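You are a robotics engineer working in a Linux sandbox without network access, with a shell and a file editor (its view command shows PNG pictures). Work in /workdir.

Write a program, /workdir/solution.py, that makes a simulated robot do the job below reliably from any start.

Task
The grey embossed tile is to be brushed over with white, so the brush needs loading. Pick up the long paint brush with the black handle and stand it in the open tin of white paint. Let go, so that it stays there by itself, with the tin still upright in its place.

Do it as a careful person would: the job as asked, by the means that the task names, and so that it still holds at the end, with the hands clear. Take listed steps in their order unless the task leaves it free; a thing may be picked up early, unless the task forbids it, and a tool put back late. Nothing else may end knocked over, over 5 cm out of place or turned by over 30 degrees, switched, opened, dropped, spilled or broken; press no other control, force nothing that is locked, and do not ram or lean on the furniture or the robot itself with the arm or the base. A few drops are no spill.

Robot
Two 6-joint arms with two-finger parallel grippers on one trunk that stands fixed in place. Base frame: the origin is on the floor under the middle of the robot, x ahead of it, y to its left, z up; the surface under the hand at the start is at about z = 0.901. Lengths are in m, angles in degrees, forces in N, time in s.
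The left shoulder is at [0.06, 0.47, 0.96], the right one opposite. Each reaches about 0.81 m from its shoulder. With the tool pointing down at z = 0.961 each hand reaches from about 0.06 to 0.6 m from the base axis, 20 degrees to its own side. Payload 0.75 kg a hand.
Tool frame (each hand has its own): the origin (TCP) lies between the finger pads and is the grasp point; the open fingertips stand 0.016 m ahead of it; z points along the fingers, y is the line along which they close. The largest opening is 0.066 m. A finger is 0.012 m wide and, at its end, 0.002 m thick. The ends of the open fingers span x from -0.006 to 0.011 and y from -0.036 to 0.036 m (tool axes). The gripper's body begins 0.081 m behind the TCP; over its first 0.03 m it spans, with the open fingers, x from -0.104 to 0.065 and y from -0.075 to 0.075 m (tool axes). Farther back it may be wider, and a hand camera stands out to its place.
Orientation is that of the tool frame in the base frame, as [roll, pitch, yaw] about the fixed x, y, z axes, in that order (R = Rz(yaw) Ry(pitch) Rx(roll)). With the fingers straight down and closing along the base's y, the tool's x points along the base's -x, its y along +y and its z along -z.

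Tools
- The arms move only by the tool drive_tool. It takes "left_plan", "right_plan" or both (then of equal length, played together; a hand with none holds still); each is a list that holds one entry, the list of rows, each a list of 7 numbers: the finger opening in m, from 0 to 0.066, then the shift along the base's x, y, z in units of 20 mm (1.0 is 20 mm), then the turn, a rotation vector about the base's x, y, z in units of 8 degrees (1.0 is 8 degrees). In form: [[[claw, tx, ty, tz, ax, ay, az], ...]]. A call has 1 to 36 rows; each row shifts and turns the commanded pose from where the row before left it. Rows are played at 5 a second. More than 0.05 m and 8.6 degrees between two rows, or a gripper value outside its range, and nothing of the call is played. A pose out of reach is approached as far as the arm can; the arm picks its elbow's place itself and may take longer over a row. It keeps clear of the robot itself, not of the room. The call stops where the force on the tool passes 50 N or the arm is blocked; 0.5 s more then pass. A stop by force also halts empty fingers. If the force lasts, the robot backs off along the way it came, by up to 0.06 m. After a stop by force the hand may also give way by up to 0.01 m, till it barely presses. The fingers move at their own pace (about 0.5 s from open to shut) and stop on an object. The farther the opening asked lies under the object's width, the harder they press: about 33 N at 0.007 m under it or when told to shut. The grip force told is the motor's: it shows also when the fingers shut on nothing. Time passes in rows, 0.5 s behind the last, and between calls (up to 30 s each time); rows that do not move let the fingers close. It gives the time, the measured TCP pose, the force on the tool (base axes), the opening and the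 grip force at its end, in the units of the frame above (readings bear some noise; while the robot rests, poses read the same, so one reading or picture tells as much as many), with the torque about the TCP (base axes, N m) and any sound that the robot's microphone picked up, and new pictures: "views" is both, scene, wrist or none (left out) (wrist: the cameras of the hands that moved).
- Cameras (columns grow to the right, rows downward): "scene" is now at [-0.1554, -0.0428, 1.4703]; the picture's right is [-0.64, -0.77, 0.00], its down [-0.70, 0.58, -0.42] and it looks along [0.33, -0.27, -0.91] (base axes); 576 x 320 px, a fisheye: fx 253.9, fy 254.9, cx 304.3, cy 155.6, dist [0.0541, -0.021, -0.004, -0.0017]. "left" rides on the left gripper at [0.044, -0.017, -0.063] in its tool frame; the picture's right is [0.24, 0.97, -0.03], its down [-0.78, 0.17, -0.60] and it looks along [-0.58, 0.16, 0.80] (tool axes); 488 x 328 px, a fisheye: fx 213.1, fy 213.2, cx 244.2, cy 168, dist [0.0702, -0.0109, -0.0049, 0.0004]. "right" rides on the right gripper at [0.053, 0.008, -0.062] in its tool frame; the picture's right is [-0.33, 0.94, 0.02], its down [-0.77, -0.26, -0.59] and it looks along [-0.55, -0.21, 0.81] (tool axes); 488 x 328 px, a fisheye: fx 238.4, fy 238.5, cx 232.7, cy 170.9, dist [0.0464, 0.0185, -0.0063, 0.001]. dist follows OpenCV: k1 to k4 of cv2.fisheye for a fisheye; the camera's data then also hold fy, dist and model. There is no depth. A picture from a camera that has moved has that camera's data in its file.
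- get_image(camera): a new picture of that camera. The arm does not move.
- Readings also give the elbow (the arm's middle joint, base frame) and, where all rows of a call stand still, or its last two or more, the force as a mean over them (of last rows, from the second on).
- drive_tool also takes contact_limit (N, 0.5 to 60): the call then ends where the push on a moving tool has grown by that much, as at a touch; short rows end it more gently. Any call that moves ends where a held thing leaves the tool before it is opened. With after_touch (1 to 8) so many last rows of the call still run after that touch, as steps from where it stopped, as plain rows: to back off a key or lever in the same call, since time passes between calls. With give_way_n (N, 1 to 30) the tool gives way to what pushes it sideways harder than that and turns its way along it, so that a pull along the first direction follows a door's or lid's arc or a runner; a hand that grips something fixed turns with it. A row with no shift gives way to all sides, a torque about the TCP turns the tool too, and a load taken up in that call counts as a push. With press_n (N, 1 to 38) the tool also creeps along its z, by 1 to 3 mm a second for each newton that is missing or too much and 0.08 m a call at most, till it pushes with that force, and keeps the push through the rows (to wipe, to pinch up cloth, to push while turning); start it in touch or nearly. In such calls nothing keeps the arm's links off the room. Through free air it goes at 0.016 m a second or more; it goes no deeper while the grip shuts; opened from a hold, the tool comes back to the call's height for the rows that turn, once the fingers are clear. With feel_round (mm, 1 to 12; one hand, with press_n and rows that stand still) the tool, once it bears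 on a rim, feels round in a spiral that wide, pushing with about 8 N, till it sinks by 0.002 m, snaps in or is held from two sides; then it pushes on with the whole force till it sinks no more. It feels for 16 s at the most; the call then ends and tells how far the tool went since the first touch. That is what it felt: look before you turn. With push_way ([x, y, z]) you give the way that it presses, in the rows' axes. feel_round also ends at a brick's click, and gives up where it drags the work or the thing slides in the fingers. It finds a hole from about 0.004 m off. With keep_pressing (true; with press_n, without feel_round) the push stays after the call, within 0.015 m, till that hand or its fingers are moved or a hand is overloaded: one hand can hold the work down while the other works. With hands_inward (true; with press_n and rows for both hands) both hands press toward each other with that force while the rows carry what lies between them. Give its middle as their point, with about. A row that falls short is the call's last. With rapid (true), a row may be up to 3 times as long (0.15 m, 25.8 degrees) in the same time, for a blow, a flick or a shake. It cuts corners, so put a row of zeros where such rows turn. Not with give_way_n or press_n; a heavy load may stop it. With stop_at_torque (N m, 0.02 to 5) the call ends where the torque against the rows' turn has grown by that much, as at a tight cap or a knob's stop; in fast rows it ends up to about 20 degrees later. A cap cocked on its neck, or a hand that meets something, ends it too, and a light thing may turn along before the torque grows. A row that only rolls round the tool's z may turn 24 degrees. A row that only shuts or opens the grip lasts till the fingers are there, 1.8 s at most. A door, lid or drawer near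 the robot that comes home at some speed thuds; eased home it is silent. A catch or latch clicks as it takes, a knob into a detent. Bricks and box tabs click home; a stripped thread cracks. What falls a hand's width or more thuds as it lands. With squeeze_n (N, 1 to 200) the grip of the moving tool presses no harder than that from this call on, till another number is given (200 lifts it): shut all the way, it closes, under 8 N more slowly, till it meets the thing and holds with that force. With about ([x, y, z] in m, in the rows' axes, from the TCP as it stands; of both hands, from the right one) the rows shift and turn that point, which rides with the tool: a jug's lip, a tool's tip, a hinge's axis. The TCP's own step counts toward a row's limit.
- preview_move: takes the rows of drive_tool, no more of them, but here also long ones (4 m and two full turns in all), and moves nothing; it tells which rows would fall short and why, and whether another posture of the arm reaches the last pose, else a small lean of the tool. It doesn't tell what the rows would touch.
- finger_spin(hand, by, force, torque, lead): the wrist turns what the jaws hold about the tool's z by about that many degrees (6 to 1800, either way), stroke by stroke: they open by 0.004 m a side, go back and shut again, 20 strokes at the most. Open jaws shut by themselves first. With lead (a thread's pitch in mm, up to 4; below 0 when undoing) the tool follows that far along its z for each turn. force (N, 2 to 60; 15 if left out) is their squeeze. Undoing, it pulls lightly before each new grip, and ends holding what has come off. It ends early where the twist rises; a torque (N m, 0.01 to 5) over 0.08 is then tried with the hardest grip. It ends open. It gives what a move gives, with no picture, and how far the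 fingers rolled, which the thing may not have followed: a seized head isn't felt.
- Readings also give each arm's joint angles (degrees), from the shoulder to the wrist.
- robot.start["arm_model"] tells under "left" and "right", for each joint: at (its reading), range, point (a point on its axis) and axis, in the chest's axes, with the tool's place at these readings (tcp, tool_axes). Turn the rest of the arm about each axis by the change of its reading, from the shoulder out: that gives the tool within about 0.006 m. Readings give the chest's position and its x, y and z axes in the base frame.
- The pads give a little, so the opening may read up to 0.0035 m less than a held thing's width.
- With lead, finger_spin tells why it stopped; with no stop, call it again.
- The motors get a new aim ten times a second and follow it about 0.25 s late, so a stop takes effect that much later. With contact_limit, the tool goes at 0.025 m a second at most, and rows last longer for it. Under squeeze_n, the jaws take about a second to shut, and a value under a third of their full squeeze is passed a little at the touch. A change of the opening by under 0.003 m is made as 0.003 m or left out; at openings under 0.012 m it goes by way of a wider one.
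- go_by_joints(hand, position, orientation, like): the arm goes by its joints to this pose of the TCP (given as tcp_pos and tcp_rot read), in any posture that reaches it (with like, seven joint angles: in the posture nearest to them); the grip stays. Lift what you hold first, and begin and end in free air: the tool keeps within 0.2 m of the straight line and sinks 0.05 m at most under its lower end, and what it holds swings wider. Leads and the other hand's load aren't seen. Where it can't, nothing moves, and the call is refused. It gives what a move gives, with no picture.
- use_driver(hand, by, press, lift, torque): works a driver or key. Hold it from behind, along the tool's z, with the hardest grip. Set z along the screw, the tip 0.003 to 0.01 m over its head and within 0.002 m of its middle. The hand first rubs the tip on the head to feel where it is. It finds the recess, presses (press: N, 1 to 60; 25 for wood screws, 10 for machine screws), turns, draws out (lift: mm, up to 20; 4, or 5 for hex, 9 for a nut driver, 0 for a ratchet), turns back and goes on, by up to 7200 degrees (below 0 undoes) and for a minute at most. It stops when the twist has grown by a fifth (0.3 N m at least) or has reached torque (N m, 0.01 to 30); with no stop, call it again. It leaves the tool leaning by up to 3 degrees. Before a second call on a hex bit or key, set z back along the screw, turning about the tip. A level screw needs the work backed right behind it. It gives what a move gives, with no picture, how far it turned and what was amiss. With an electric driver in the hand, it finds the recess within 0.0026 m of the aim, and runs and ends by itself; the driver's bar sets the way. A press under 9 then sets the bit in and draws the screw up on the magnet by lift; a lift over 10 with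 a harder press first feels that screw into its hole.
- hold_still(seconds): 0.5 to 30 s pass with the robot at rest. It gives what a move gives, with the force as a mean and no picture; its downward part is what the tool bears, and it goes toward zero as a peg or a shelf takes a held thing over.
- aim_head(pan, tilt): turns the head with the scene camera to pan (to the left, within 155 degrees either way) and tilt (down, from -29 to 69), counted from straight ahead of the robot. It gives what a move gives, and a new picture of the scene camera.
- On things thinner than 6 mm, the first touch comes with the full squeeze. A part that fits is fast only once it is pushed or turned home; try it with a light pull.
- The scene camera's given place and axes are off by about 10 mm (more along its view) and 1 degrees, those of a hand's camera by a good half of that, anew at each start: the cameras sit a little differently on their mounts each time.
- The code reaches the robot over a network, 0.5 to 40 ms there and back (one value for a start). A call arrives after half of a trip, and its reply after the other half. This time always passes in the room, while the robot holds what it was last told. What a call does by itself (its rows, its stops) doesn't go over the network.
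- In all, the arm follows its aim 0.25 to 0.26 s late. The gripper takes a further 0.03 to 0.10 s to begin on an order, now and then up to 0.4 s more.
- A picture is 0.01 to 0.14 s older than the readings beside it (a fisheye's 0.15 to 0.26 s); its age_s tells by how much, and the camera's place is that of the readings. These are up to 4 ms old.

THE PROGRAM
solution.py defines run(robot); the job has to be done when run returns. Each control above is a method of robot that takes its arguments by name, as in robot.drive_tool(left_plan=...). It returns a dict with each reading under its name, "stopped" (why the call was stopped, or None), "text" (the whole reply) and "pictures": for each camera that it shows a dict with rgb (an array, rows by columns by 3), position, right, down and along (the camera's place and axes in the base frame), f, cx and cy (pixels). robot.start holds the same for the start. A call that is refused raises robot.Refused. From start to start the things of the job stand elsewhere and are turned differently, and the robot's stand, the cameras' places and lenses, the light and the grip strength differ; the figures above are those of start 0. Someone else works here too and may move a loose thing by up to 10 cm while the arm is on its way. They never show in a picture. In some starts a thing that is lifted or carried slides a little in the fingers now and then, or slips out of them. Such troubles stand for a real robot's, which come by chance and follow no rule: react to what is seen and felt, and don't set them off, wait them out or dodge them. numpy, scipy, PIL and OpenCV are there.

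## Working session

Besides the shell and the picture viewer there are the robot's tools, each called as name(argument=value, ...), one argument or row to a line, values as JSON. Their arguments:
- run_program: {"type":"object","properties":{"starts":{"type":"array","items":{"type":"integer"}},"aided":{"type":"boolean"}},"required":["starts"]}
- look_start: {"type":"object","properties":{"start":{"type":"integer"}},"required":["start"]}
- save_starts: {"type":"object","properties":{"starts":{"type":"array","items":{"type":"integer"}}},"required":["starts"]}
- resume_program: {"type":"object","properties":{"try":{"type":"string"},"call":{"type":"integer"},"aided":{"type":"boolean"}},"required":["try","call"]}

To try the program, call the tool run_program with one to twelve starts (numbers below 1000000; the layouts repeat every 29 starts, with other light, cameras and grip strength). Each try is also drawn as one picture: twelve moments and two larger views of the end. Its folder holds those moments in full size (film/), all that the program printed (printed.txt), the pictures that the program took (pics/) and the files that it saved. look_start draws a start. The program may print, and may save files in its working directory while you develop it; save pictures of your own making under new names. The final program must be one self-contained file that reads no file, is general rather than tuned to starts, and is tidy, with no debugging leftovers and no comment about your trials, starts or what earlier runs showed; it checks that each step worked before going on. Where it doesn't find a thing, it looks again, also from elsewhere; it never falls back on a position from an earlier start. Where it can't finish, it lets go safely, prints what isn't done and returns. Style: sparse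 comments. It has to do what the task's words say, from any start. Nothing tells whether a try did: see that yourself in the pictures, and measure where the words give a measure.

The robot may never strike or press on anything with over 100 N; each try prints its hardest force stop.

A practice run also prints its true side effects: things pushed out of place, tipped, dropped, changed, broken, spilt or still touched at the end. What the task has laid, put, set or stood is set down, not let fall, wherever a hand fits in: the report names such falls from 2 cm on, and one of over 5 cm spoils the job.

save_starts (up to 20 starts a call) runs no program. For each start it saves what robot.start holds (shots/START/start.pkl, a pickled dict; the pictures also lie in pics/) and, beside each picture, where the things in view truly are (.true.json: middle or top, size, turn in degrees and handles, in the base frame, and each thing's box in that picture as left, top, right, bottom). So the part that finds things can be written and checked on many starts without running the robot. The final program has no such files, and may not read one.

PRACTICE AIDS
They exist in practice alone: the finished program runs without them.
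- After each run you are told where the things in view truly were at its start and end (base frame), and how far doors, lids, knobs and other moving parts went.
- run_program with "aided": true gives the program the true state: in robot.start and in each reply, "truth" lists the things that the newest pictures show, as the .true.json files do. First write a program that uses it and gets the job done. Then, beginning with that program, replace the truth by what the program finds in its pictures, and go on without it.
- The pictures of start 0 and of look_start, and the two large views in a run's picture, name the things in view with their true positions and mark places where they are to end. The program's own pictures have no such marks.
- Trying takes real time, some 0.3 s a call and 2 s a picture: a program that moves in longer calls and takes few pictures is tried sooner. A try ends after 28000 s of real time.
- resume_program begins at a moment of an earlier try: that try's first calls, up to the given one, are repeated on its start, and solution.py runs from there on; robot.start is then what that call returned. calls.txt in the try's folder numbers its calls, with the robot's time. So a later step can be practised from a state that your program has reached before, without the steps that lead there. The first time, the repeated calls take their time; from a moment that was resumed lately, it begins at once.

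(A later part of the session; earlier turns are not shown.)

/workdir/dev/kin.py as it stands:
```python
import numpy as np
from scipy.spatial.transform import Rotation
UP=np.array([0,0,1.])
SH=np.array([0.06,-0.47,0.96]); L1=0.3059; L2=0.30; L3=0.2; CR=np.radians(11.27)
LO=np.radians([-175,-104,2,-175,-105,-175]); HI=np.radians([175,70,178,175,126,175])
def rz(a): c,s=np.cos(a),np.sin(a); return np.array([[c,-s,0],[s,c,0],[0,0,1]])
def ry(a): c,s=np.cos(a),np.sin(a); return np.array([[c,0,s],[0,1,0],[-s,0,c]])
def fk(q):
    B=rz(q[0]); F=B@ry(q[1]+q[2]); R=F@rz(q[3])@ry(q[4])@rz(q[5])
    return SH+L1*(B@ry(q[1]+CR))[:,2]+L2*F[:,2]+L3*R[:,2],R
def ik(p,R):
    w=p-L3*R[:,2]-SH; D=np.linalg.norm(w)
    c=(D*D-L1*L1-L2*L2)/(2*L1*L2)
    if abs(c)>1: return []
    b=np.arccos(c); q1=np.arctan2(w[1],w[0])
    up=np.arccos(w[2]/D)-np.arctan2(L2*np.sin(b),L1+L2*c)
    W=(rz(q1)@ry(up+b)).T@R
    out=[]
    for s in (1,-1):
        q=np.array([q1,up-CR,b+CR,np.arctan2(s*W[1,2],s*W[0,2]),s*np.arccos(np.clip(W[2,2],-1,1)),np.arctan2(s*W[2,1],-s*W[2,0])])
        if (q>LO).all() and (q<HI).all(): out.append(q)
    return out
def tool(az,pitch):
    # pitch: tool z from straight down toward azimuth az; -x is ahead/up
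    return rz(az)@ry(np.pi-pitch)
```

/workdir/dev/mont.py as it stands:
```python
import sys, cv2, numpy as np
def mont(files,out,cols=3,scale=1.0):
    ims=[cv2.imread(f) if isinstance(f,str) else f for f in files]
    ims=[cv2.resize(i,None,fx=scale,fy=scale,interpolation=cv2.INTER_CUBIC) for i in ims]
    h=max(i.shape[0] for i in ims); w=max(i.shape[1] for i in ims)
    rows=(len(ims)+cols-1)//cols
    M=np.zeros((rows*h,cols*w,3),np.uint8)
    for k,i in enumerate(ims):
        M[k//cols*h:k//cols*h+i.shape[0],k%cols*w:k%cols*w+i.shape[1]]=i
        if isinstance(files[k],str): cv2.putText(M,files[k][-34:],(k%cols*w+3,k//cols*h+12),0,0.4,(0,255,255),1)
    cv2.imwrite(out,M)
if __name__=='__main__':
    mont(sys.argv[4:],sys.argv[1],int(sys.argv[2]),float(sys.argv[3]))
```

View /tmp/m1.png

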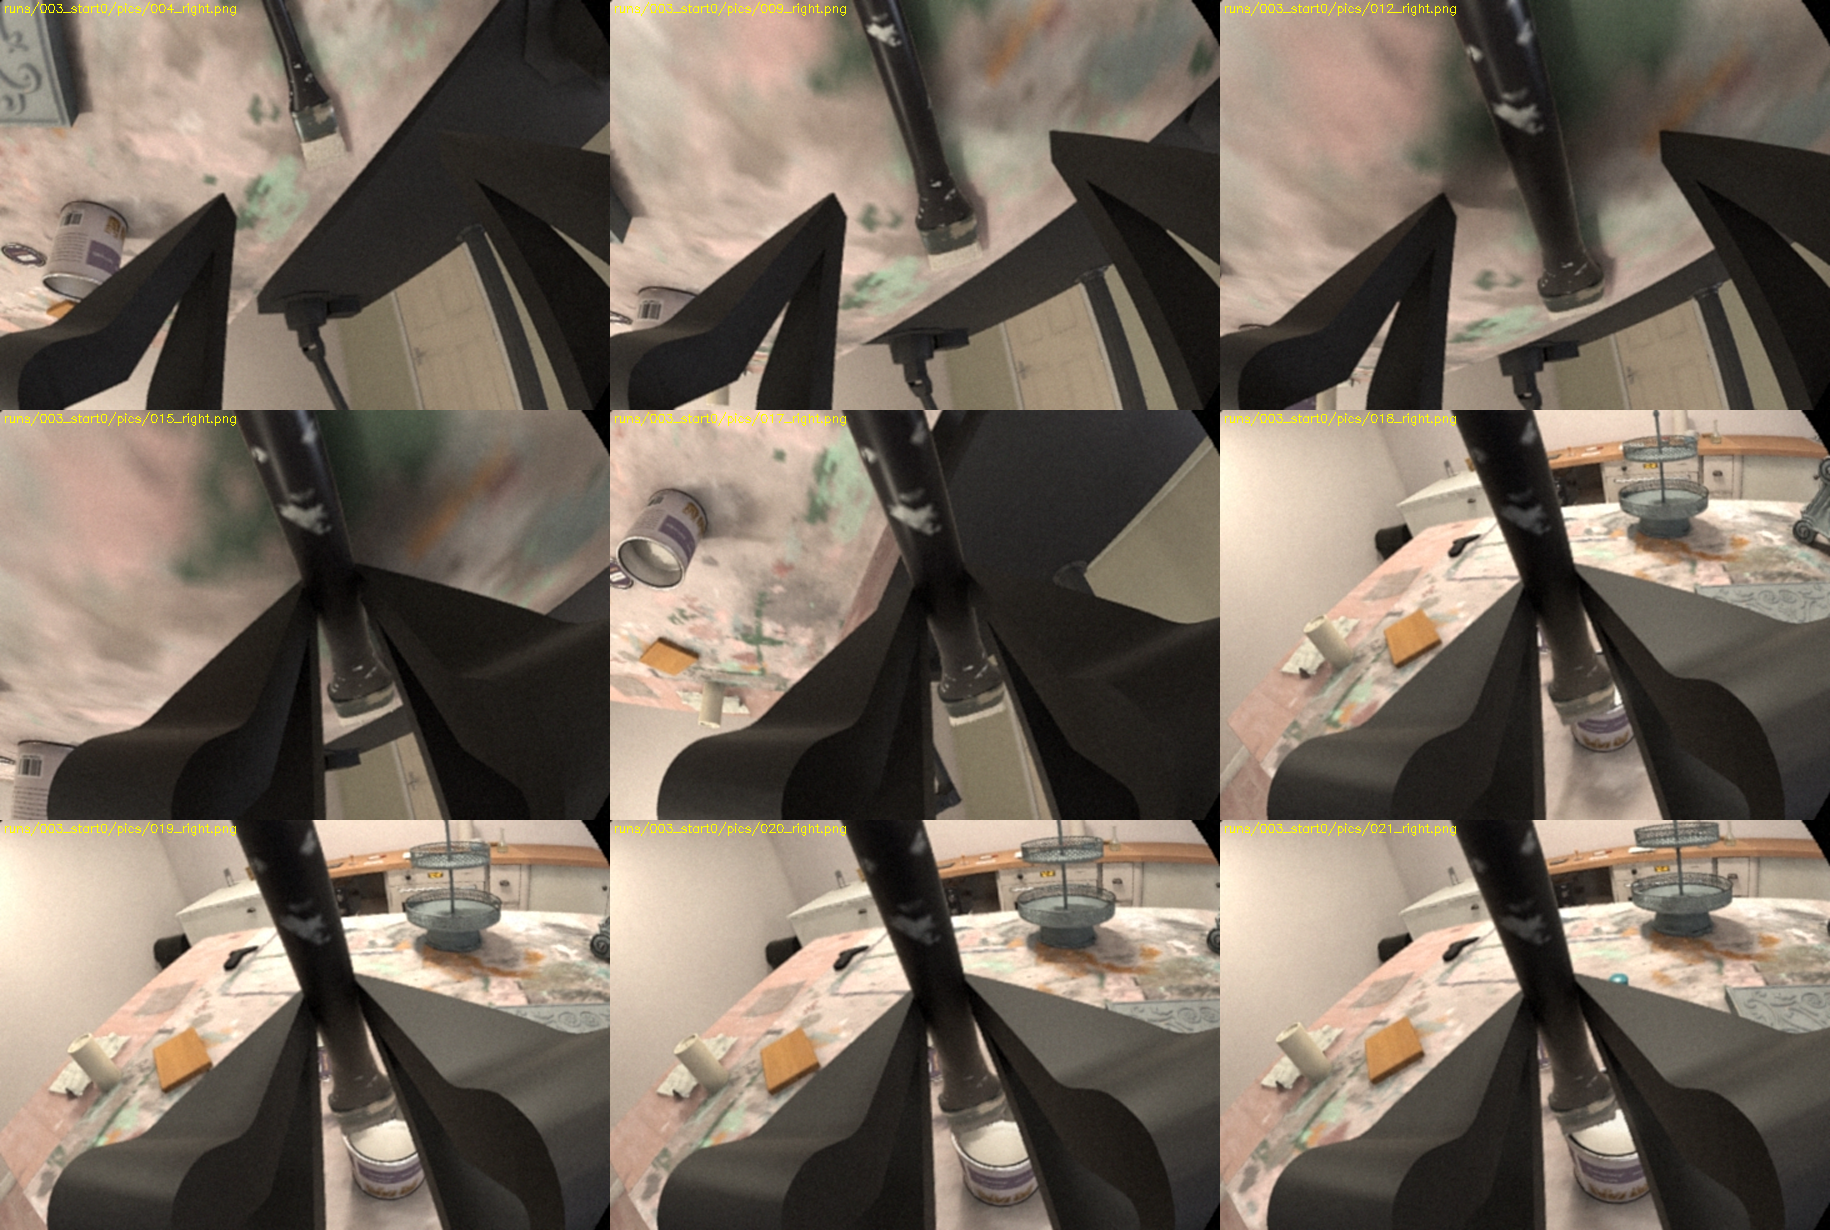

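```bash
cd /workdir; cat dev/kin.py > solution.py; cat >> solution.py <<'E'
import pickle, os
np.set_printoptions(precision=4,suppress=True,linewidth=200)
LOG=[]
def pose(r,s='right'): return np.array(r[s+'_tcp_pos']),Rotation.from_euler('xyz',r[s+'_tcp_rot'],degrees=True).as_matrix()
def truth(r,n):
    for o in r.get('truth') or []:
        if o['name']==n: return o
def clamp(p,R,lim=0.592):
    w=p-L3*R[:,2]-SH; h=np.hypot(*w[:2]); m=np.sqrt(lim**2-w[2]**2)
    return (p-np.r_[w[:2],0]*(1-m/h) if h>m else p),R
class A:
    def __init__(s,robot):
        s.robot=robot; s.r=robot.start; s.claw=0.066
    def play(s,poses,tag,views='none',**kw):
        rows=[]; p0,R0=pose(s.r)
        for p,R in poses:
            rows.append([s.claw,*((p-p0)/0.02),*(Rotation.from_matrix(R@R0.T).as_rotvec(degrees=True)/8)]); p0,R0=p,R
        s.r=r=s.robot.drive_tool(right_plan=[[[float(x) for x in w] for w in rows]],views=views,**kw)
        p,R=pose(r)
        print(tag,len(rows),'t',r['time'],'z',p[2],'err',((p-p0)*1000).round(1),Rotation.from_matrix(R@R0.T).as_rotvec(degrees=True).round(1),'F',r['right_ft_force'],'w',r['right_gripper_width'],r['right_finger_force'],r['right_joint angles'],(r['stopped'] or '')[:30])
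        b=truth(r,'long black brush')
        if b and views!='none': print('    brush',b['centre'],b['yaw'],b['tilt'],b['foot_top_z'],'in tool',R.T@(b['centre']-p), 'tin',(truth(r,'white paint tin') or {}).get('centre'))
        LOG.append((tag,r)); return r
    def line(s,p,R,tag,step=0.02,**kw):
        p0,R0=pose(s.r)
        rv=Rotation.from_matrix(R@R0.T).as_rotvec()
        n=int(np.ceil(max(np.linalg.norm(p-p0)/step,np.linalg.norm(rv)/np.radians(7),1)))
        return s.play([(p0+(p-p0)*k/n,Rotation.from_rotvec(rv*k/n).as_matrix()@R0) for k in range(1,n+1)]+[(p,R)],tag,**kw)
    def fine(s,p,R,tag,step=0.01,views='wrist'):
        s.line(p,R,tag+'.',step)
        for k in range(3):
            if np.linalg.norm(pose(s.r)[0]-p)<0.003: break
            s.line(p,R,tag+'.',step)
        s.line(p,R,tag,step,views=views)
    def joint(s,p,R,tag,**kw):
        q0=ik(*clamp(*pose(s.r),0.605))[0]; q1=ik(p,R)[0]
        n=int(np.clip(np.abs(q1-q0).sum()/np.radians(7),4,35))
        P=[fk(q0+(q1-q0)*k/n) for k in range(1,n+1)]
        return s.play(P+[P[-1]],tag,**kw)
def run(robot):
    try: main(robot)
    finally: pickle.dump(LOG,open('log.pkl','wb'))
def main(robot):
    a=A(robot)
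    dl=np.array([0.3,0.47,1.2])-robot.start['left_tcp_pos']; dr=np.array([0.28,-0.47,1.2])-robot.start['right_tcp_pos']
    robot.drive_tool(left_plan=[[[0.066,*map(float,dl/0.02/12),0,0,0]]*12],right_plan=[[[0.066,*map(float,dr/0.02/12),0,0,0]]*12])
    a.r=r=robot.aim_head(pan=-10,tilt=45); LOG.append(('head',r))
    b=truth(r,'long black brush'); n=truth(r,'white paint tin')
    al=np.radians(25)
    def grasp():
        b=truth(a.r,'long black brush')
        y=np.radians(b['yaw']); d=np.array([np.cos(y),np.sin(y),0])
        g=np.array(b['centre'])-0.01*d; g[2]=n['foot_top_z'][0]+0.02
        return g,y
    g,y=grasp()
    a.joint(*clamp(g+0.24*UP,tool(y,0)),'high',views='wrist')
    g,y=grasp()
    a.line(*clamp(g+0.11*UP,tool(y,0)),'above',views='wrist')
    g,y=grasp(); R=tool(y,al)
    a.fine(*clamp(g+0.045*UP,R),'near')
    g,y=grasp(); R=tool(y,al)
    a.fine(*clamp(g+0.025*UP,R,0.6),'near2')
    for k in range(12):
        p=pose(a.r)[0]
        a.line(np.r_[g[:2],p[2]-0.004],R,'down',step=0.005)
        if p[2]-pose(a.r)[0][2]<0.0012 and k>1: break
    a.line(*pose(a.r),'touch',views='wrist')
    a.claw=0; a.play([pose(a.r)]*4,'shut',views='wrist')
    a.line(*clamp(pose(a.r)[0]+0.06*UP,R),'lift',step=0.01,views='wrist')
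    a.line(*clamp(np.r_[g[:2],1.15],R,0.57),'lift2',views='none')
    t=np.array(n['centre']); t[2]=n['foot_top_z'][1]
    v=t-SH; az=np.arctan2(v[1],v[0])+np.radians(22)*np.sign(a.r['right_joint angles'][6])
    h=np.array([np.cos(az),np.sin(az),0])
    def at(tip,lean):
        l=np.radians(lean); d2=h*np.sin(l)-UP*np.cos(l); R=tool(az,l+np.pi/2-al)@rz(np.pi)
        return tip-R@inhand,R
    inhand=np.array([-0.155*np.cos(al),0,0.155*np.sin(al)+0.011])
    def measure():
        b=truth(a.r,'long black brush'); p,R=pose(a.r); y=np.radians(b['yaw'])
        l=np.radians(b['tilt']-90)
        d=np.array([np.cos(y)*np.sin(l),np.sin(y)*np.sin(l),-np.cos(l)])
        return R.T@(b['centre']+0.1445*d-p)
    a.joint(*clamp(*at(t+0.09*UP-0.1*h,22)),'carry',views='wrist')
    a.line(*clamp(*at(t+0.09*UP,22)),'hover',views='both')
    n=truth(a.r,'white paint tin'); t[:2]=n['centre'][:2]
    for k,(up,fw,lean) in enumerate([(0.08,0,22),(0.045,-0.005,22),(0.015,-0.01,22),(-0.015,-0.002,22),(-0.045,0.009,23),(-0.07,0.016,25),(-0.08,0.02,27)]):
        if a.r['right_gripper_width']<0.004: print('LOST'); return
        inhand=measure()
        a.fine(*clamp(*at(t+up*UP+fw*h,lean),0.6),'in%d'%k,step=0.006)
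    a.claw=0.025; a.play([pose(a.r)]*4,'open',views='wrist')
    a.claw=0.066; a.play([pose(a.r)]*4,'open2')
    p,R=pose(a.r)
    a.line(p-0.07*h+0.02*UP,R,'back',views='wrist',step=0.01)
    a.line(p-0.15*h+0.08*UP,R,'back2',views='both',step=0.01)
E
cp solution.py dev/aided1.py
```

```text
(no output)
```

run_program(
  starts=[0,2,5],
  aided=true,
)

```text
start 0: the program ran to its end; ended at 80 s after 51 calls; force stops 0; side effects: none; picture: runs/004_start0/film.png
truly, at the start (base frame, m): long black brush middle [0.396, -0.308, 0.909], turned 127.0 degrees; white paint tin middle [0.56, -0.033, 0.948], turned -94.0 degrees; two-tier stand middle [1.176, -0.157, 1.051], turned -15.0 degrees; pillar candle middle [0.621, 0.579, 0.964], turned -93.0 degrees
truly, at the end (base frame, m): long black brush middle [0.511, -0.047, 1.023], turned 16.0 degrees; white paint tin middle [0.56, -0.033, 0.948], turned -93.0 degrees; two-tier stand middle [1.176, -0.157, 1.051], turned -15.0 degrees; pillar candle middle [0.621, 0.579, 0.964], turned -93.0 degrees; glue stick middle [0.755, -0.021, 0.95], turned -24.0 degrees
, 35.9, -60.3] 
    brush [0.511, -0.047, 1.111] 13.0 109 [0.971, 1.251] in tool [-0.0047 -0.0223  0.0061] tin [0.56, -0.033, 0.948]
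in4. 6 t 64.3 z 1.096 err [0.4 1.1 5.5] [ 0.3 -0.2  0.4] F [1.7, 2.6, 4.9] w 0.0132 33.1 [51.1, 20.4, 0.0, 92.9, -120.6, 37.4, -52.0] 
in4. 2 t 65.2 z 1.0919 err [ 0.4 -1.5  1.4] [ 0.3 -0.1 -0.2] F [2.9, 0.7, 5.3] w 0.0132 33.2 [51.1, 20.5, 0.0, 93.5, -120.8, 38.2, -51.5] 
in4 2 t 66.1 z 1.0888 err [ 0.7 -1.  -1.7] [-0.1  0.1 -0.4] F [-3.0, -3.3, 2.2] w 0.0132 33.3 [51.1, 20.8, 0.0, 93.5, -120.7, 38.3, -51.8] 
    brush [0.521, -0.043, 1.083] 15.0 110 [0.944, 1.223] in tool [-0.0056 -0.0225  0.0063] tin [0.56, -0.033, 0.948]
in5. 6 t 67.8 z 1.0652 err [-1.1  2.8  0.8] [-0.2  0.1  0.2] F [1.9, 3.1, 6.1] w 0.0134 33.5 [51.1, 23.7, 0.0, 95.2, -127.8, 41.8, -43.9] 
in5. 2 t 68.8 z 1.064 err [ 0.3  0.3 -0.4] [-0.1  0.2 -0.1] F [2.2, 2.5, 5.7] w 0.0134 33.2 [50.9, 23.7, 0.0, 95.4, -128.0, 42.0, -43.5] 
in5 2 t 69.7 z 1.0629 err [-0.7 -0.3 -1.5] [-0.1 -0.2  0.1] F [3.0, 5.1, 5.7] w 0.0134 32.8 [50.8, 23.7, 0.0, 96.0, -129.1, 42.3, -42.6] 
    brush [0.522, -0.042, 1.057] 16.0 112 [0.919, 1.195] in tool [-0.0058 -0.0235  0.0065] tin [0.56, -0.033, 0.948]
in6. 3 t 70.8 z 1.0546 err [ 0.7 -0.3  1.9] [ 0.4 -0.  -0.1] F [2.3, 3.0, 5.8] w 0.0134 32.7 [50.7, 25.2, 0.0, 96.8, -132.7, 45.5, -38.2] 
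in6 2 t 71.7 z 1.0521 err [ 0.4 -0.3 -0.6] [0.1 0.  0. ] F [-0.1, 0.4, 5.1] w 0.0134 33.2 [50.6, 25.3, 0.0, 97.1, -133.1, 45.5, -38.1] 
    brush [0.522, -0.043, 1.046] 17.0 113 [0.91, 1.183] in tool [-0.0063 -0.0242  0.0055] tin [0.56, -0.033, 0.948]
open 4 t 73.3 z 1.0502 err [ 0.3 -1.3 -1.9] [-0.5  0.2 -0.4] F [-2.8, -5.2, 2.6] w 0.0254 0.1 [50.6, 25.4, 0.0, 97.1, -132.4, 45.5, -39.0] 
    brush [0.511, -0.047, 1.023] 16.0 126 [0.902, 1.145] in tool [-0.0269 -0.0255 -0.0069] tin [0.56, -0.033, 0.948]
open2 4 t 74.8 z 1.0511 err [0.1 0.4 0.9] [-0.2 -0.3  0.1] F [-1.1, -2.3, 5.6] w 0.0654 0.1 [50.6, 25.4, 0.0, 97.1, -132.8, 45.7, -39.0] 
back 9 t 77.1 z 1.0554 err [  2.3   4.1 -15.7] [-0.9  0.9  0.1] F [11.6, 13.6, -3.5] w 0.0654 0.1 [56.2, 16.2, 0.0, 110.4, -128.7, 50.9, -40.0] 
    brush [0.511, -0.047, 1.023] 16.0 126 [0.902, 1.145] in tool [-0.0327 -0.0228  0.0598] tin [0.56, -0.033, 0.948]
back2 13 t 80.3 z 1.136 err [0.2 0.6 4.9] [-0.1 -0.2  0.2] F [8.4, 14.0, -1.0] w 0.0654 0.2 [64.9, -2.1, 0.0, 118.4, -115.5, 52.5, -54.9] 
    brush [0.511, -0.047, 1.023] 16.0 126 [0.902, 1.145] in tool [-0.1177 -0.0263  0.1393] tin [0.56, -0.033, 0.948]

start 2: the program ran to its end; ended at 82 s after 50 calls; force stops 0; side effects: none; picture: runs/004_start2/film.png
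truly, at the start (base frame, m): long black brush middle [0.337, -0.205, 0.901], turned -100.0 degrees; white paint tin middle [0.575, -0.027, 0.941], turned -87.0 degrees; two-tier stand middle [1.094, -0.161, 1.044], turned -102.0 degrees; pillar candle middle [0.568, 0.525, 0.957], turned -86.0 degrees
truly, at the end (base frame, m): long black brush middle [0.544, -0.069, 1.018], turned 57.0 degrees; white paint tin middle [0.575, -0.027, 0.941], turned -87.0 degrees; two-tier stand middle [1.094, -0.161, 1.044], turned -102.0 degrees; glue stick middle [0.739, -0.039, 0.942], turned -156.0 degrees; pillar candle middle [0.568, 0.525, 0.957], turned -86.0 degrees; embossed tin tile middle [0.753, -0.32, 0.905], turned -92.0 degrees; glue bottle middle [0.842, -0.075, 0.981], turned -28.0 degrees
 [28.6, 19.6, 0.0, 87.9, 109.1, 36.5, 64.6] 
in3 2 t 64.7 z 1.1207 err [ 0.1  0.1 -2. ] [-0.   0.1 -0. ] F [4.7, 3.4, 4.0] w 0.0133 33.0 [28.6, 19.6, 0.0, 88.2, 109.9, 36.5, 63.8] 
    brush [0.544, -0.067, 1.106] 54.0 110 [0.967, 1.246] in tool [-0.0139 -0.0028  0.0152] tin [0.575, -0.027, 0.941]
in4. 6 t 66.4 z 1.0955 err [ 0.1 -1.2  3.3] [ 0.1 -0.5 -0.3] F [3.0, 1.5, 6.5] w 0.0133 32.2 [28.9, 22.5, 0.0, 89.7, 117.5, 38.5, 54.8] 
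in4. 2 t 67.6 z 1.0918 err [-0.5 -0.1 -0.4] [ 0.1  0.1 -0. ] F [-2.0, 0.2, 3.1] w 0.0133 32.7 [29.0, 22.9, 0.0, 89.7, 117.4, 38.7, 55.2] 
in4 2 t 68.5 z 1.0907 err [-0.7  0.2 -1.5] [0.  0.2 0.1] F [-3.1, -0.8, 2.9] w 0.0133 33.0 [29.0, 22.9, 0.0, 89.7, 117.3, 38.7, 55.3] 
    brush [0.547, -0.061, 1.076] 55.0 111 [0.938, 1.215] in tool [-0.0142 -0.0036  0.0148] tin [0.575, -0.027, 0.941]
in5. 6 t 70.3 z 1.0671 err [0.6 0.1 2. ] [-0.2  0.1 -0.1] F [4.5, 1.8, 7.3] w 0.0133 33.2 [29.0, 25.8, 0.0, 91.2, 124.2, 42.0, 47.5] 
in5 2 t 71.2 z 1.065 err [-1.1  0.5 -0.1] [ 0.1 -0.2  0.2] F [4.0, 1.8, 5.9] w 0.0133 33.1 [29.0, 26.1, 0.0, 91.6, 125.0, 42.9, 46.4] 
    brush [0.548, -0.058, 1.051] 55.0 113 [0.913, 1.188] in tool [-0.014  -0.0046  0.015 ] tin [0.575, -0.027, 0.941]
in6. 4 t 72.6 z 1.0528 err [-0.6  1.7  0.1] [-0.1  0.2  0.2] F [4.5, 2.1, 7.0] w 0.0133 33.3 [29.0, 27.8, 0.0, 92.4, 128.7, 45.6, 42.5] 
in6 2 t 73.5 z 1.0525 err [-0.3  0.9 -0.2] [ 0.1 -0.2  0.2] F [1.5, 2.4, 6.2] w 0.0133 33.3 [28.8, 28.0, 0.0, 92.5, 129.0, 46.2, 41.9] 
    brush [0.548, -0.058, 1.039] 56.0 115 [0.903, 1.174] in tool [-0.0141 -0.0061  0.0146] tin [0.575, -0.027, 0.941]
open 4 t 75.1 z 1.0523 err [ 0.2 -0.5 -0.2] [-0.  -0.1 -0. ] F [0.5, 1.3, 5.0] w 0.0254 0.1 [28.8, 28.0, 0.0, 92.6, 129.0, 46.2, 41.8] 
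    brush [0.544, -0.069, 1.018] 57.0 127 [0.896, 1.139] in tool [-0.0344 -0.0051  0.0025] tin [0.575, -0.027, 0.941]
open2 4 t 76.6 z 1.0523 err [0. 0. 0.] [0.1 0.1 0.1] F [0.5, 0.6, 3.0] w 0.0653 0.1 [28.8, 28.0, 0.0, 92.6, 129.0, 46.2, 41.9] 
back 9 t 79.0 z 1.053 err [  4.5   1.1 -19.3] [-0.8  1.9 -0.2] F [16.7, 9.0, -4.3] w 0.0653 0.0 [23.1, 19.2, 0.0, 106.1, 125.3, 51.6, 43.0] 
    brush [0.544, -0.069, 1.018] 57.0 127 [0.896, 1.139] in tool [-0.0359 -0.0076  0.0704] tin [0.575, -0.027, 0.941]
back2 13 t 82.1 z 1.139 err [3.2 0.3 6.7] [ 0.6 -0.4 -0.3] F [15.7, 5.3, -0.2] w 0.0653 0.1 [14.4, 1.9, 0.0, 113.6, 114.1, 54.7, 55.4] 
    brush [0.544, -0.069, 1.018] 57.0 127 [0.896, 1.139] in tool [-0.1285 -0.008   0.1458] tin [0.575, -0.027, 0.941]

start 5: the program ran to its end; ended at 80 s after 51 calls; force stops 1, the hardest at 71 N; side effects: none; picture: runs/004_start5/film.png
truly, at the start (base frame, m): long black brush middle [0.32, -0.203, 0.9], turned 93.0 degrees; white paint tin middle [0.526, -0.014, 0.939], turned -89.0 degrees; two-tier stand middle [1.151, -0.078, 1.042], turned -126.0 degrees; pillar candle middle [0.5, 0.583, 0.95], turned -49.0 degrees; lid middle [0.505, -0.488, 1.018], turned 137.0 degrees; stoneware jar middle [0.505, -0.488, 0.953], turned 137.0 degrees
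truly, at the end (base frame, m): long black brush middle [0.477, -0.028, 1.014], turned 16.0 degrees; white paint tin middle [0.526, -0.013, 0.939], turned -89.0 degrees; two-tier stand middle [1.151, -0.078, 1.042], turned -126.0 degrees; pillar candle middle [0.5, 0.583, 0.95], turned -49.0 degrees
40.0, -59.2] 
    brush [0.472, -0.026, 1.104] 14.0 112 [0.966, 1.242] in tool [-0.0071 -0.0045  0.0151] tin [0.526, -0.014, 0.939]
in4. 7 t 63.2 z 1.0815 err [-0.7 -0.1 -0.2] [ 0.1  0.  -0.5] F [0.1, 1.5, 5.9] w 0.0134 33.3 [58.5, 19.3, 0.0, 97.4, -119.0, 42.8, -51.3] 
in4 2 t 64.2 z 1.0794 err [ 0.8 -0.8 -2.3] [-0.4  0.1  0. ] F [1.9, 5.9, 4.0] w 0.0134 33.4 [58.1, 19.3, 0.0, 97.6, -119.8, 42.2, -51.1] 
    brush [0.48, -0.025, 1.071] 13.0 112 [0.934, 1.209] in tool [-0.0078 -0.005   0.0149] tin [0.526, -0.014, 0.939]
in5. 6 t 66.0 z 1.0583 err [-1.4 -0.3  2.7] [0.3 0.  0.3] F [1.6, 3.4, 6.9] w 0.0134 33.6 [57.9, 22.3, 0.0, 99.2, -126.7, 46.0, -42.9] 
in5. 2 t 66.9 z 1.0535 err [-0.1 -0.5 -2.1] [-0.2 -0.1  0. ] F [-1.7, -2.1, 4.9] w 0.0134 33.1 [57.8, 22.9, 0.0, 99.2, -126.9, 46.4, -42.9] 
in5 2 t 67.8 z 1.0523 err [ 0.4 -1.9 -3.3] [-0.5  0.2 -0.4] F [-6.6, -12.4, 1.0] w 0.0135 32.5 [57.8, 22.9, 0.0, 99.2, -126.1, 46.4, -43.6] 
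    brush [0.484, -0.025, 1.044] 14.0 114 [0.909, 1.18] in tool [-0.0082 -0.0048  0.0149] tin [0.526, -0.014, 0.939]
in6. 3 t 69.0 z 1.0484 err [1.7 1.3 5.2] [ 0.5 -0.4 -0.3] F [3.0, 3.9, 6.4] w 0.0135 32.6 [57.8, 24.7, 0.0, 99.5, -130.2, 49.7, -39.0] 
in6. 2 t 70.0 z 1.0424 err [-0.2 -0.3 -0.8] [0.1 0.1 0. ] F [3.3, 4.0, 4.0] w 0.0135 33.5 [57.9, 24.7, 0.0, 100.4, -130.6, 49.8, -38.3] 
in6 2 t 70.9 z 1.0422 err [-0.2 -0.2 -1. ] [0.1 0.2 0.1] F [-0.3, -1.5, 2.4] w 0.0135 33.1 [57.9, 24.7, 0.0, 100.4, -130.6, 49.7, -38.3] 
    brush [0.483, -0.024, 1.035] 16.0 116 [0.901, 1.168] in tool [-0.0077 -0.0046  0.0152] tin [0.526, -0.014, 0.939]
open 4 t 72.5 z 1.0412 err [-0.3  1.1 -1. ] [-0.3  0.1  0.2] F [0.0, -1.8, 3.4] w 0.0255 0.0 [57.9, 24.7, 0.0, 100.4, -130.7, 49.3, -38.4] 
    brush [0.477, -0.028, 1.014] 16.0 126 [0.893, 1.135] in tool [-0.0274 -0.0021  0.0074] tin [0.526, -0.013, 0.939]
open2 4 t 74.0 z 1.0412 err [0. 0. 0.] [0. 0. 0.] F [1.2, 3.2, 4.0] w 0.0655 0.1 [57.9, 24.7, 0.0, 100.4, -130.7, 49.3, -38.4] 
back 9 t 76.4 z 1.0465 err [  3.5   1.2 -14.7] [-1.5  0.8  0.1] F [10.1, 15.7, -5.5] w 0.0655 0.1 [63.7, 15.7, 0.0, 113.0, -126.1, 54.2, -40.3] 
    brush [0.477, -0.028, 1.014] 16.0 126 [0.893, 1.135] in tool [-0.0329 -0.0025  0.0743] tin [0.526, -0.013, 0.939]
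back2 13 t 79.5 z 1.1267 err [-2.9  5.1  5.5] [-0.  -0.7 -0.2] F [6.2, 15.5, -1.6] w 0.0655 0.0 [74.7, -0.7, 0.0, 119.0, -112.5, 58.7, -54.9] 
    brush [0.477, -0.028, 1.014] 16.0 126 [0.893, 1.135] in tool [-0.1192  0.0033  0.1542] tin [0.526, -0.013, 0.939]
```

```bash
cd /workdir; head -32 runs/004_start5/printed.txt | cut -c1-200; grep -h '^down' runs/004_start[02]/printed.txt | cut -c1-110
```

```text
high 20 t 8.7 z 1.1512 err [-9.6 -4.  -0.8] [ 0.5  0.9 -0.6] F [-12.1, -12.6, -11.9] w 0.066 0.0 [44.7, 2.5, 0.0, 69.3, 1.0, 108.5, -47.5] 
    brush [0.32, -0.203, 0.9] 93.0 3 [0.891, 0.908] in tool [-0.0114 -0.0136  0.2511] tin [0.526, -0.014, 0.939]
above 8 t 10.8 z 1.0201 err [ 2.1  4.4 -1.9] [ 0.2 -0.1  0.9] F [7.7, 8.0, 6.2] w 0.066 0.0 [44.8, 2.5, 0.0, 94.7, 0.1, 82.7, -49.1] 
    brush [0.32, -0.203, 0.9] 93.0 3 [0.891, 0.908] in tool [-0.0053  0.0024  0.1201] tin [0.526, -0.014, 0.939]
near. 8 t 13.1 z 0.9533 err [-0.7 -1.8 -3.7] [-0.7  0.9 -0.2] F [13.6, 9.3, -0.2] w 0.066 0.0 [33.0, -2.5, 0.0, 117.5, 26.0, 55.9, -72.7] 
near. 2 t 14.1 z 0.956 err [ 1.  -0.6 -1. ] [-0.1  0.1 -0.2] F [12.9, 6.6, -0.1] w 0.066 0.1 [33.0, -2.9, 0.0, 117.6, 26.3, 55.3, -73.2] 
near 2 t 15.0 z 0.9567 err [-0.  -0.  -0.3] [-0.  0.  0.] F [12.5, 5.9, -2.0] w 0.066 0.2 [33.1, -3.0, 0.0, 117.6, 26.3, 55.3, -73.1] 
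    brush [0.28, -0.27, 0.9] 93.0 3 [0.891, 0.908] in tool [0.0736 0.0434 0.0282] tin [0.526, -0.014, 0.939]
near2. 10 t 17.6 z 0.9415 err [1.1 2.  4.5] [ 0.5 -0.4 -0.2] F [12.7, 8.9, -2.5] w 0.066 0.1 [25.3, -14.0, 0.0, 132.7, 29.0, 54.4, -83.3] 
near2. 2 t 18.5 z 0.9392 err [-0.4  0.6  2.2] [ 0.4 -0.3  0.3] F [5.1, 4.6, -1.0] w 0.066 0.0 [25.2, -14.1, 0.0, 133.1, 29.2, 54.3, -84.2] 
near2 2 t 19.5 z 0.9387 err [-0.3 -0.8  1.7] [ 0.1 -0.3 -0. ] F [7.1, 2.6, 2.6] w 0.066 0.1 [25.1, -14.1, 0.0, 133.1, 28.7, 54.3, -83.6] 
    brush [0.28, -0.27, 0.9] 93.0 3 [0.891, 0.908] in tool [ 0.0066 -0.0002  0.0396] tin [0.526, -0.014, 0.939]
down 2 t 20.4 z 0.9373 err [ 0.3 -0.7  2.6] [ 0.  -0.6 -0.3] F [4.1, -0.2, 6.3] w 0.066 0.2 [25.1, -14.1, 0.0, 133.5, 28.7, 53.6, -83.7] 
down 2 t 21.4 z 0.9342 err [-0.  -0.5  0.9] [ 0.  -0.2  0.2] F [0.1, -0.1, 5.8] w 0.066 0.1 [25.2, -13.4, 0.0, 133.5, 28.9, 53.6, -84.2] 
down 2 t 22.3 z 0.9307 err [-1.   0.7  0.5] [-0. -0.  0.] F [2.9, -0.7, 8.2] w 0.066 0.0 [25.4, -13.0, 0.0, 133.8, 29.2, 52.9, -84.2] 
down 2 t 23.3 z 0.9261 err [-0.1  1.  -0.6] [-0.1 -0.   0.3] F [1.2, 1.5, 7.6] w 0.066 0.1 [25.4, -12.2, 0.0, 134.1, 29.6, 52.1, -85.1] 
down 2 t 24.3 z 0.9225 err [ 0.1 -0.   0.4] [ 0.3  0.2 -0. ] F [1.9, 0.8, 7.5] w 0.066 0.1 [24.9, -11.8, 0.0, 134.7, 30.5, 51.5, -86.2] 
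down 2 t 25.3 z 0.9181 err [ 1.3 -0.2 -0.4] [ 0.2  0.2 -0.1] F [1.1, 0.7, 8.7] w 0.066 0.0 [24.9, -11.2, 0.0, 134.9, 30.7, 50.7, -86.6] 
down 2 t 26.2 z 0.9141 err [ 0.8 -0.7  0. ] [ 0.  -0.3 -0.2] F [2.7, -1.6, 8.3] w 0.066 0.1 [25.1, -11.0, 0.0, 135.7, 30.7, 49.4, -86.9] 
down 2 t 27.2 z 0.9126 err [-0.2 -0.8  2.5] [ 0.  -0.1 -0.1] F [3.9, -3.4, 16.3] w 0.066 0.0 [25.0, -10.9, 0.0, 135.9, 31.0, 49.3, -87.2] 
down 2 t 28.1 z 0.9126 err [ 0.1 -0.8  4. ] [ 0.2 -0.2 -0.1] F [4.6, -9.9, 33.8] w 0.066 0.9 [24.9, -10.9, 0.0, 135.9, 31.2, 49.3, -87.5] 
touch 2 t 29.1 z 0.9126 err [0.  0.1 0. ] [0. 0. 0.] F [4.8, -10.8, 34.6] w 0.066 0.3 [24.9, -10.9, 0.0, 135.9, 31.2, 49.2, -87.5] 
    brush [0.28, -0.27, 0.9] 93.0 3 [0.891, 0.908] in tool [-0.0043  0.0001  0.016 ] tin [0.526, -0.014, 0.939]
shut 4 t 29.9 z 0.9129 err [-2.4  0.2  0.3] [-0.1 -0.2  0.6] F [-1.0, 1.2, -1.2] w 0.0483 1.1 [25.3, -11.3, 0.0, 136.3, 31.1, 49.2, -87.8] stopped in row 1 (right hand):
    brush [0.27, -0.27, 0.9] 86.0 3 [0.891, 0.908] in tool [-0.0045  0.0076  0.0163] tin [0.526, -0.014, 0.939]
lift 8 t 32.1 z 0.9633 err [-6.4 -1.3 -9.6] [-0.9  3.3 -0.1] F [0.7, 1.3, -11.5] w 0.0134 33.1 [25.2, -15.8, 0.0, 129.3, 26.7, 62.6, -78.7] 
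    brush [0.27, -0.269, 0.95] 97.0 4 [0.94, 0.96] in tool [-0.0063  0.0004  0.0175] tin [0.526, -0.014, 0.939]
lift2 11 t 34.9 z 1.1563 err [1.9 1.  6.3] [ 0.6 -1.2 -0.6] F [-10.2, -6.5, -12.5] w 0.0134 32.6 [25.3, -19.7, 0.0, 95.4, 22.9, 92.4, -64.1] 
carry 36 t 42.6 z 1.2224 err [1.1 0.2 2.1] [-0.7  0.9  0.1] F [-1.1, -2.5, 1.1] w 0.0134 32.8 [68.1, -3.4, 0.0, 98.5, -89.4, 45.6, -87.1] 
    brush [0.383, -0.069, 1.215] 12.0 111 [1.076, 1.353] in tool [-0.0063 -0.0039  0.0153] tin [0.526, -0.014, 0.939]
hover 6 t 44.4 z 1.213 err [-0.5  0.5 -7.3] [-0.7  0.2  0.5] F [-11.6, -14.4, -6.7] w 0.0134 32.7 [58.3, 10.9, 0.0, 82.6, -89.0, 35.3, -89.4] 
    brush [0.474, -0.03, 1.205] 11.0 111 [1.067, 1.344] in tool [-0.007  -0.0043  0.0156] tin [0.526, -0.014, 0.939]
down 2 t 22.1 z 0.9415 err [0.4 0.5 2.5] [-0.  -0.1  0.1] F [4.6, 0.3, 6.7] w 0.066 0.1 [12.5, 13.0, 0.0, 99.7
down 2 t 23.0 z 0.937 err [-0.2  0.4 -0.5] [-0.1 -0.1  0.1] F [4.2, 1.1, 5.5] w 0.066 0.2 [12.5, 13.4, 0.0, 10
down 2 t 23.9 z 0.9332 err [ 0.5 -0.   0.2] [-0.  -0.1  0.2] F [3.7, 0.7, 6.7] w 0.066 0.0 [12.5, 13.7, 0.0, 1
down 2 t 24.8 z 0.9297 err [-0.3  0.7  0.5] [ 0.2 -0.1 -0.3] F [4.2, 0.7, 7.9] w 0.066 0.0 [12.5, 13.8, 0.0, 1
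down 2 t 25.8 z 0.9253 err [ 0.2  0.1 -0.4] [0.  0.1 0. ] F [-3.4, -0.7, 4.4] w 0.066 0.0 [12.4, 14.4, 0.0, 10
down 2 t 26.7 z 0.9251 err [0.5 0.1 3.8] [ 0.1 -0.   0.4] F [4.3, -0.1, 12.3] w 0.0656 0.1 [12.4, 14.4, 0.0, 1
down 2 t 22.1 z 0.9354 err [-0.3  0.3  1.8] [0.  0.  0.1] F [1.0, 3.7, 6.4] w 0.066 0.1 [50.7, 24.3, 0.0, 83.7
down 2 t 23.0 z 0.9319 err [0.4 0.2 0.5] [0.  0.1 0.2] F [2.5, 4.4, 6.9] w 0.066 0.0 [50.7, 24.5, 0.0, 84.1, -
down 2 t 24.0 z 0.9278 err [-0.   0.2 -0.1] [-0.1  0.1 -0. ] F [2.8, 3.2, 6.0] w 0.066 0.1 [50.6, 24.8, 0.0, 8
down 2 t 24.9 z 0.9231 err [-0.7 -0.6 -0.7] [-0.2  0.2 -0.1] F [0.9, 2.5, 5.8] w 0.066 0.1 [50.6, 25.0, 0.0, 8
down 2 t 25.9 z 0.9188 err [ 0.6  0.5 -0.3] [ 0.2 -0.  -0. ] F [2.8, 4.2, 6.6] w 0.066 0.1 [50.6, 25.3, 0.0, 8
down 2 t 26.8 z 0.9151 err [-0.   0.1  0.3] [ 0.2 -0.  -0. ] F [3.0, 3.3, 7.2] w 0.066 0.1 [50.6, 25.4, 0.0, 8
down 2 t 27.8 z 0.9131 err [-0.  -0.1  2. ] [ 0.2 -0.   0.1] F [4.4, 6.5, 11.6] w 0.066 0.0 [50.6, 25.5, 0.0, 
down 2 t 28.7 z 0.9132 err [-0.  -0.1  4.1] [ 0.1 -0.2  0.2] F [3.7, 4.7, 14.7] w 0.066 0.0 [50.7, 25.5, 0.0, 
```

View /workdir/runs/004_start5/film.png

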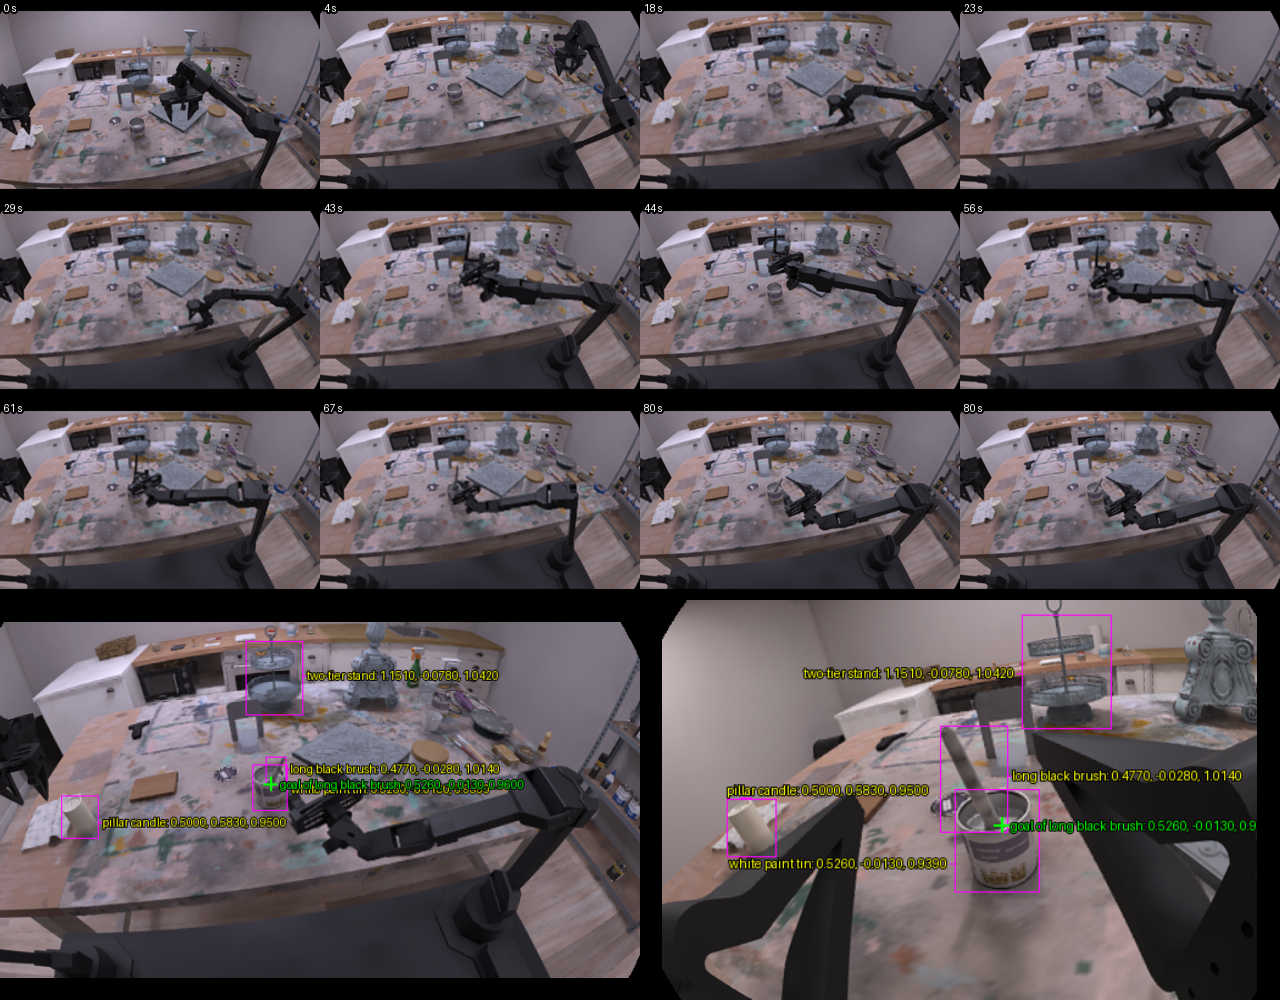

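```bash
cd /workdir; cat > dev/data.py <<'E'
import pickle,cv2,numpy as np,sys
sys.path.insert(0,'/workdir/dev')
from mont import mont
from scipy.spatial.transform import Rotation
np.set_printoptions(precision=4,suppress=True,linewidth=200)
def load(d): return pickle.load(open(f'/workdir/runs/{d}/log.pkl','rb'))
def get(d,tag): return [r for t,r in load(d) if t==tag][0]
def bgr(p): return np.ascontiguousarray(p['rgb'][...,::-1])
def truth(r,n):
    for o in r.get('truth') or []:
        if o['name']==n: return o
def rpose(r,s='right'): return np.array(r[s+'_tcp_pos']),Rotation.from_euler('xyz',r[s+'_tcp_rot'],degrees=True).as_matrix()
E
cat > /tmp/a.py <<'E'
import sys; sys.path.insert(0,'dev')
from data import *
ims=[]
for d in ('004_start2','004_start5'):
  for t in ('in0','in1','in2','in4','in6'):
    ims.append(bgr(get(d,t)['pictures']['right'])[178:328,190:340])
mont(ims,'/tmp/m1.png',5,2.6)
ims=[bgr(get(d,t)['pictures']['right']) for d in ('004_start2','004_start5') for t in ('high','above','near','open')]
mont(ims,'/tmp/m2.png',4,1)
E
python3 /tmp/a.py
```

```text
(no output)
```

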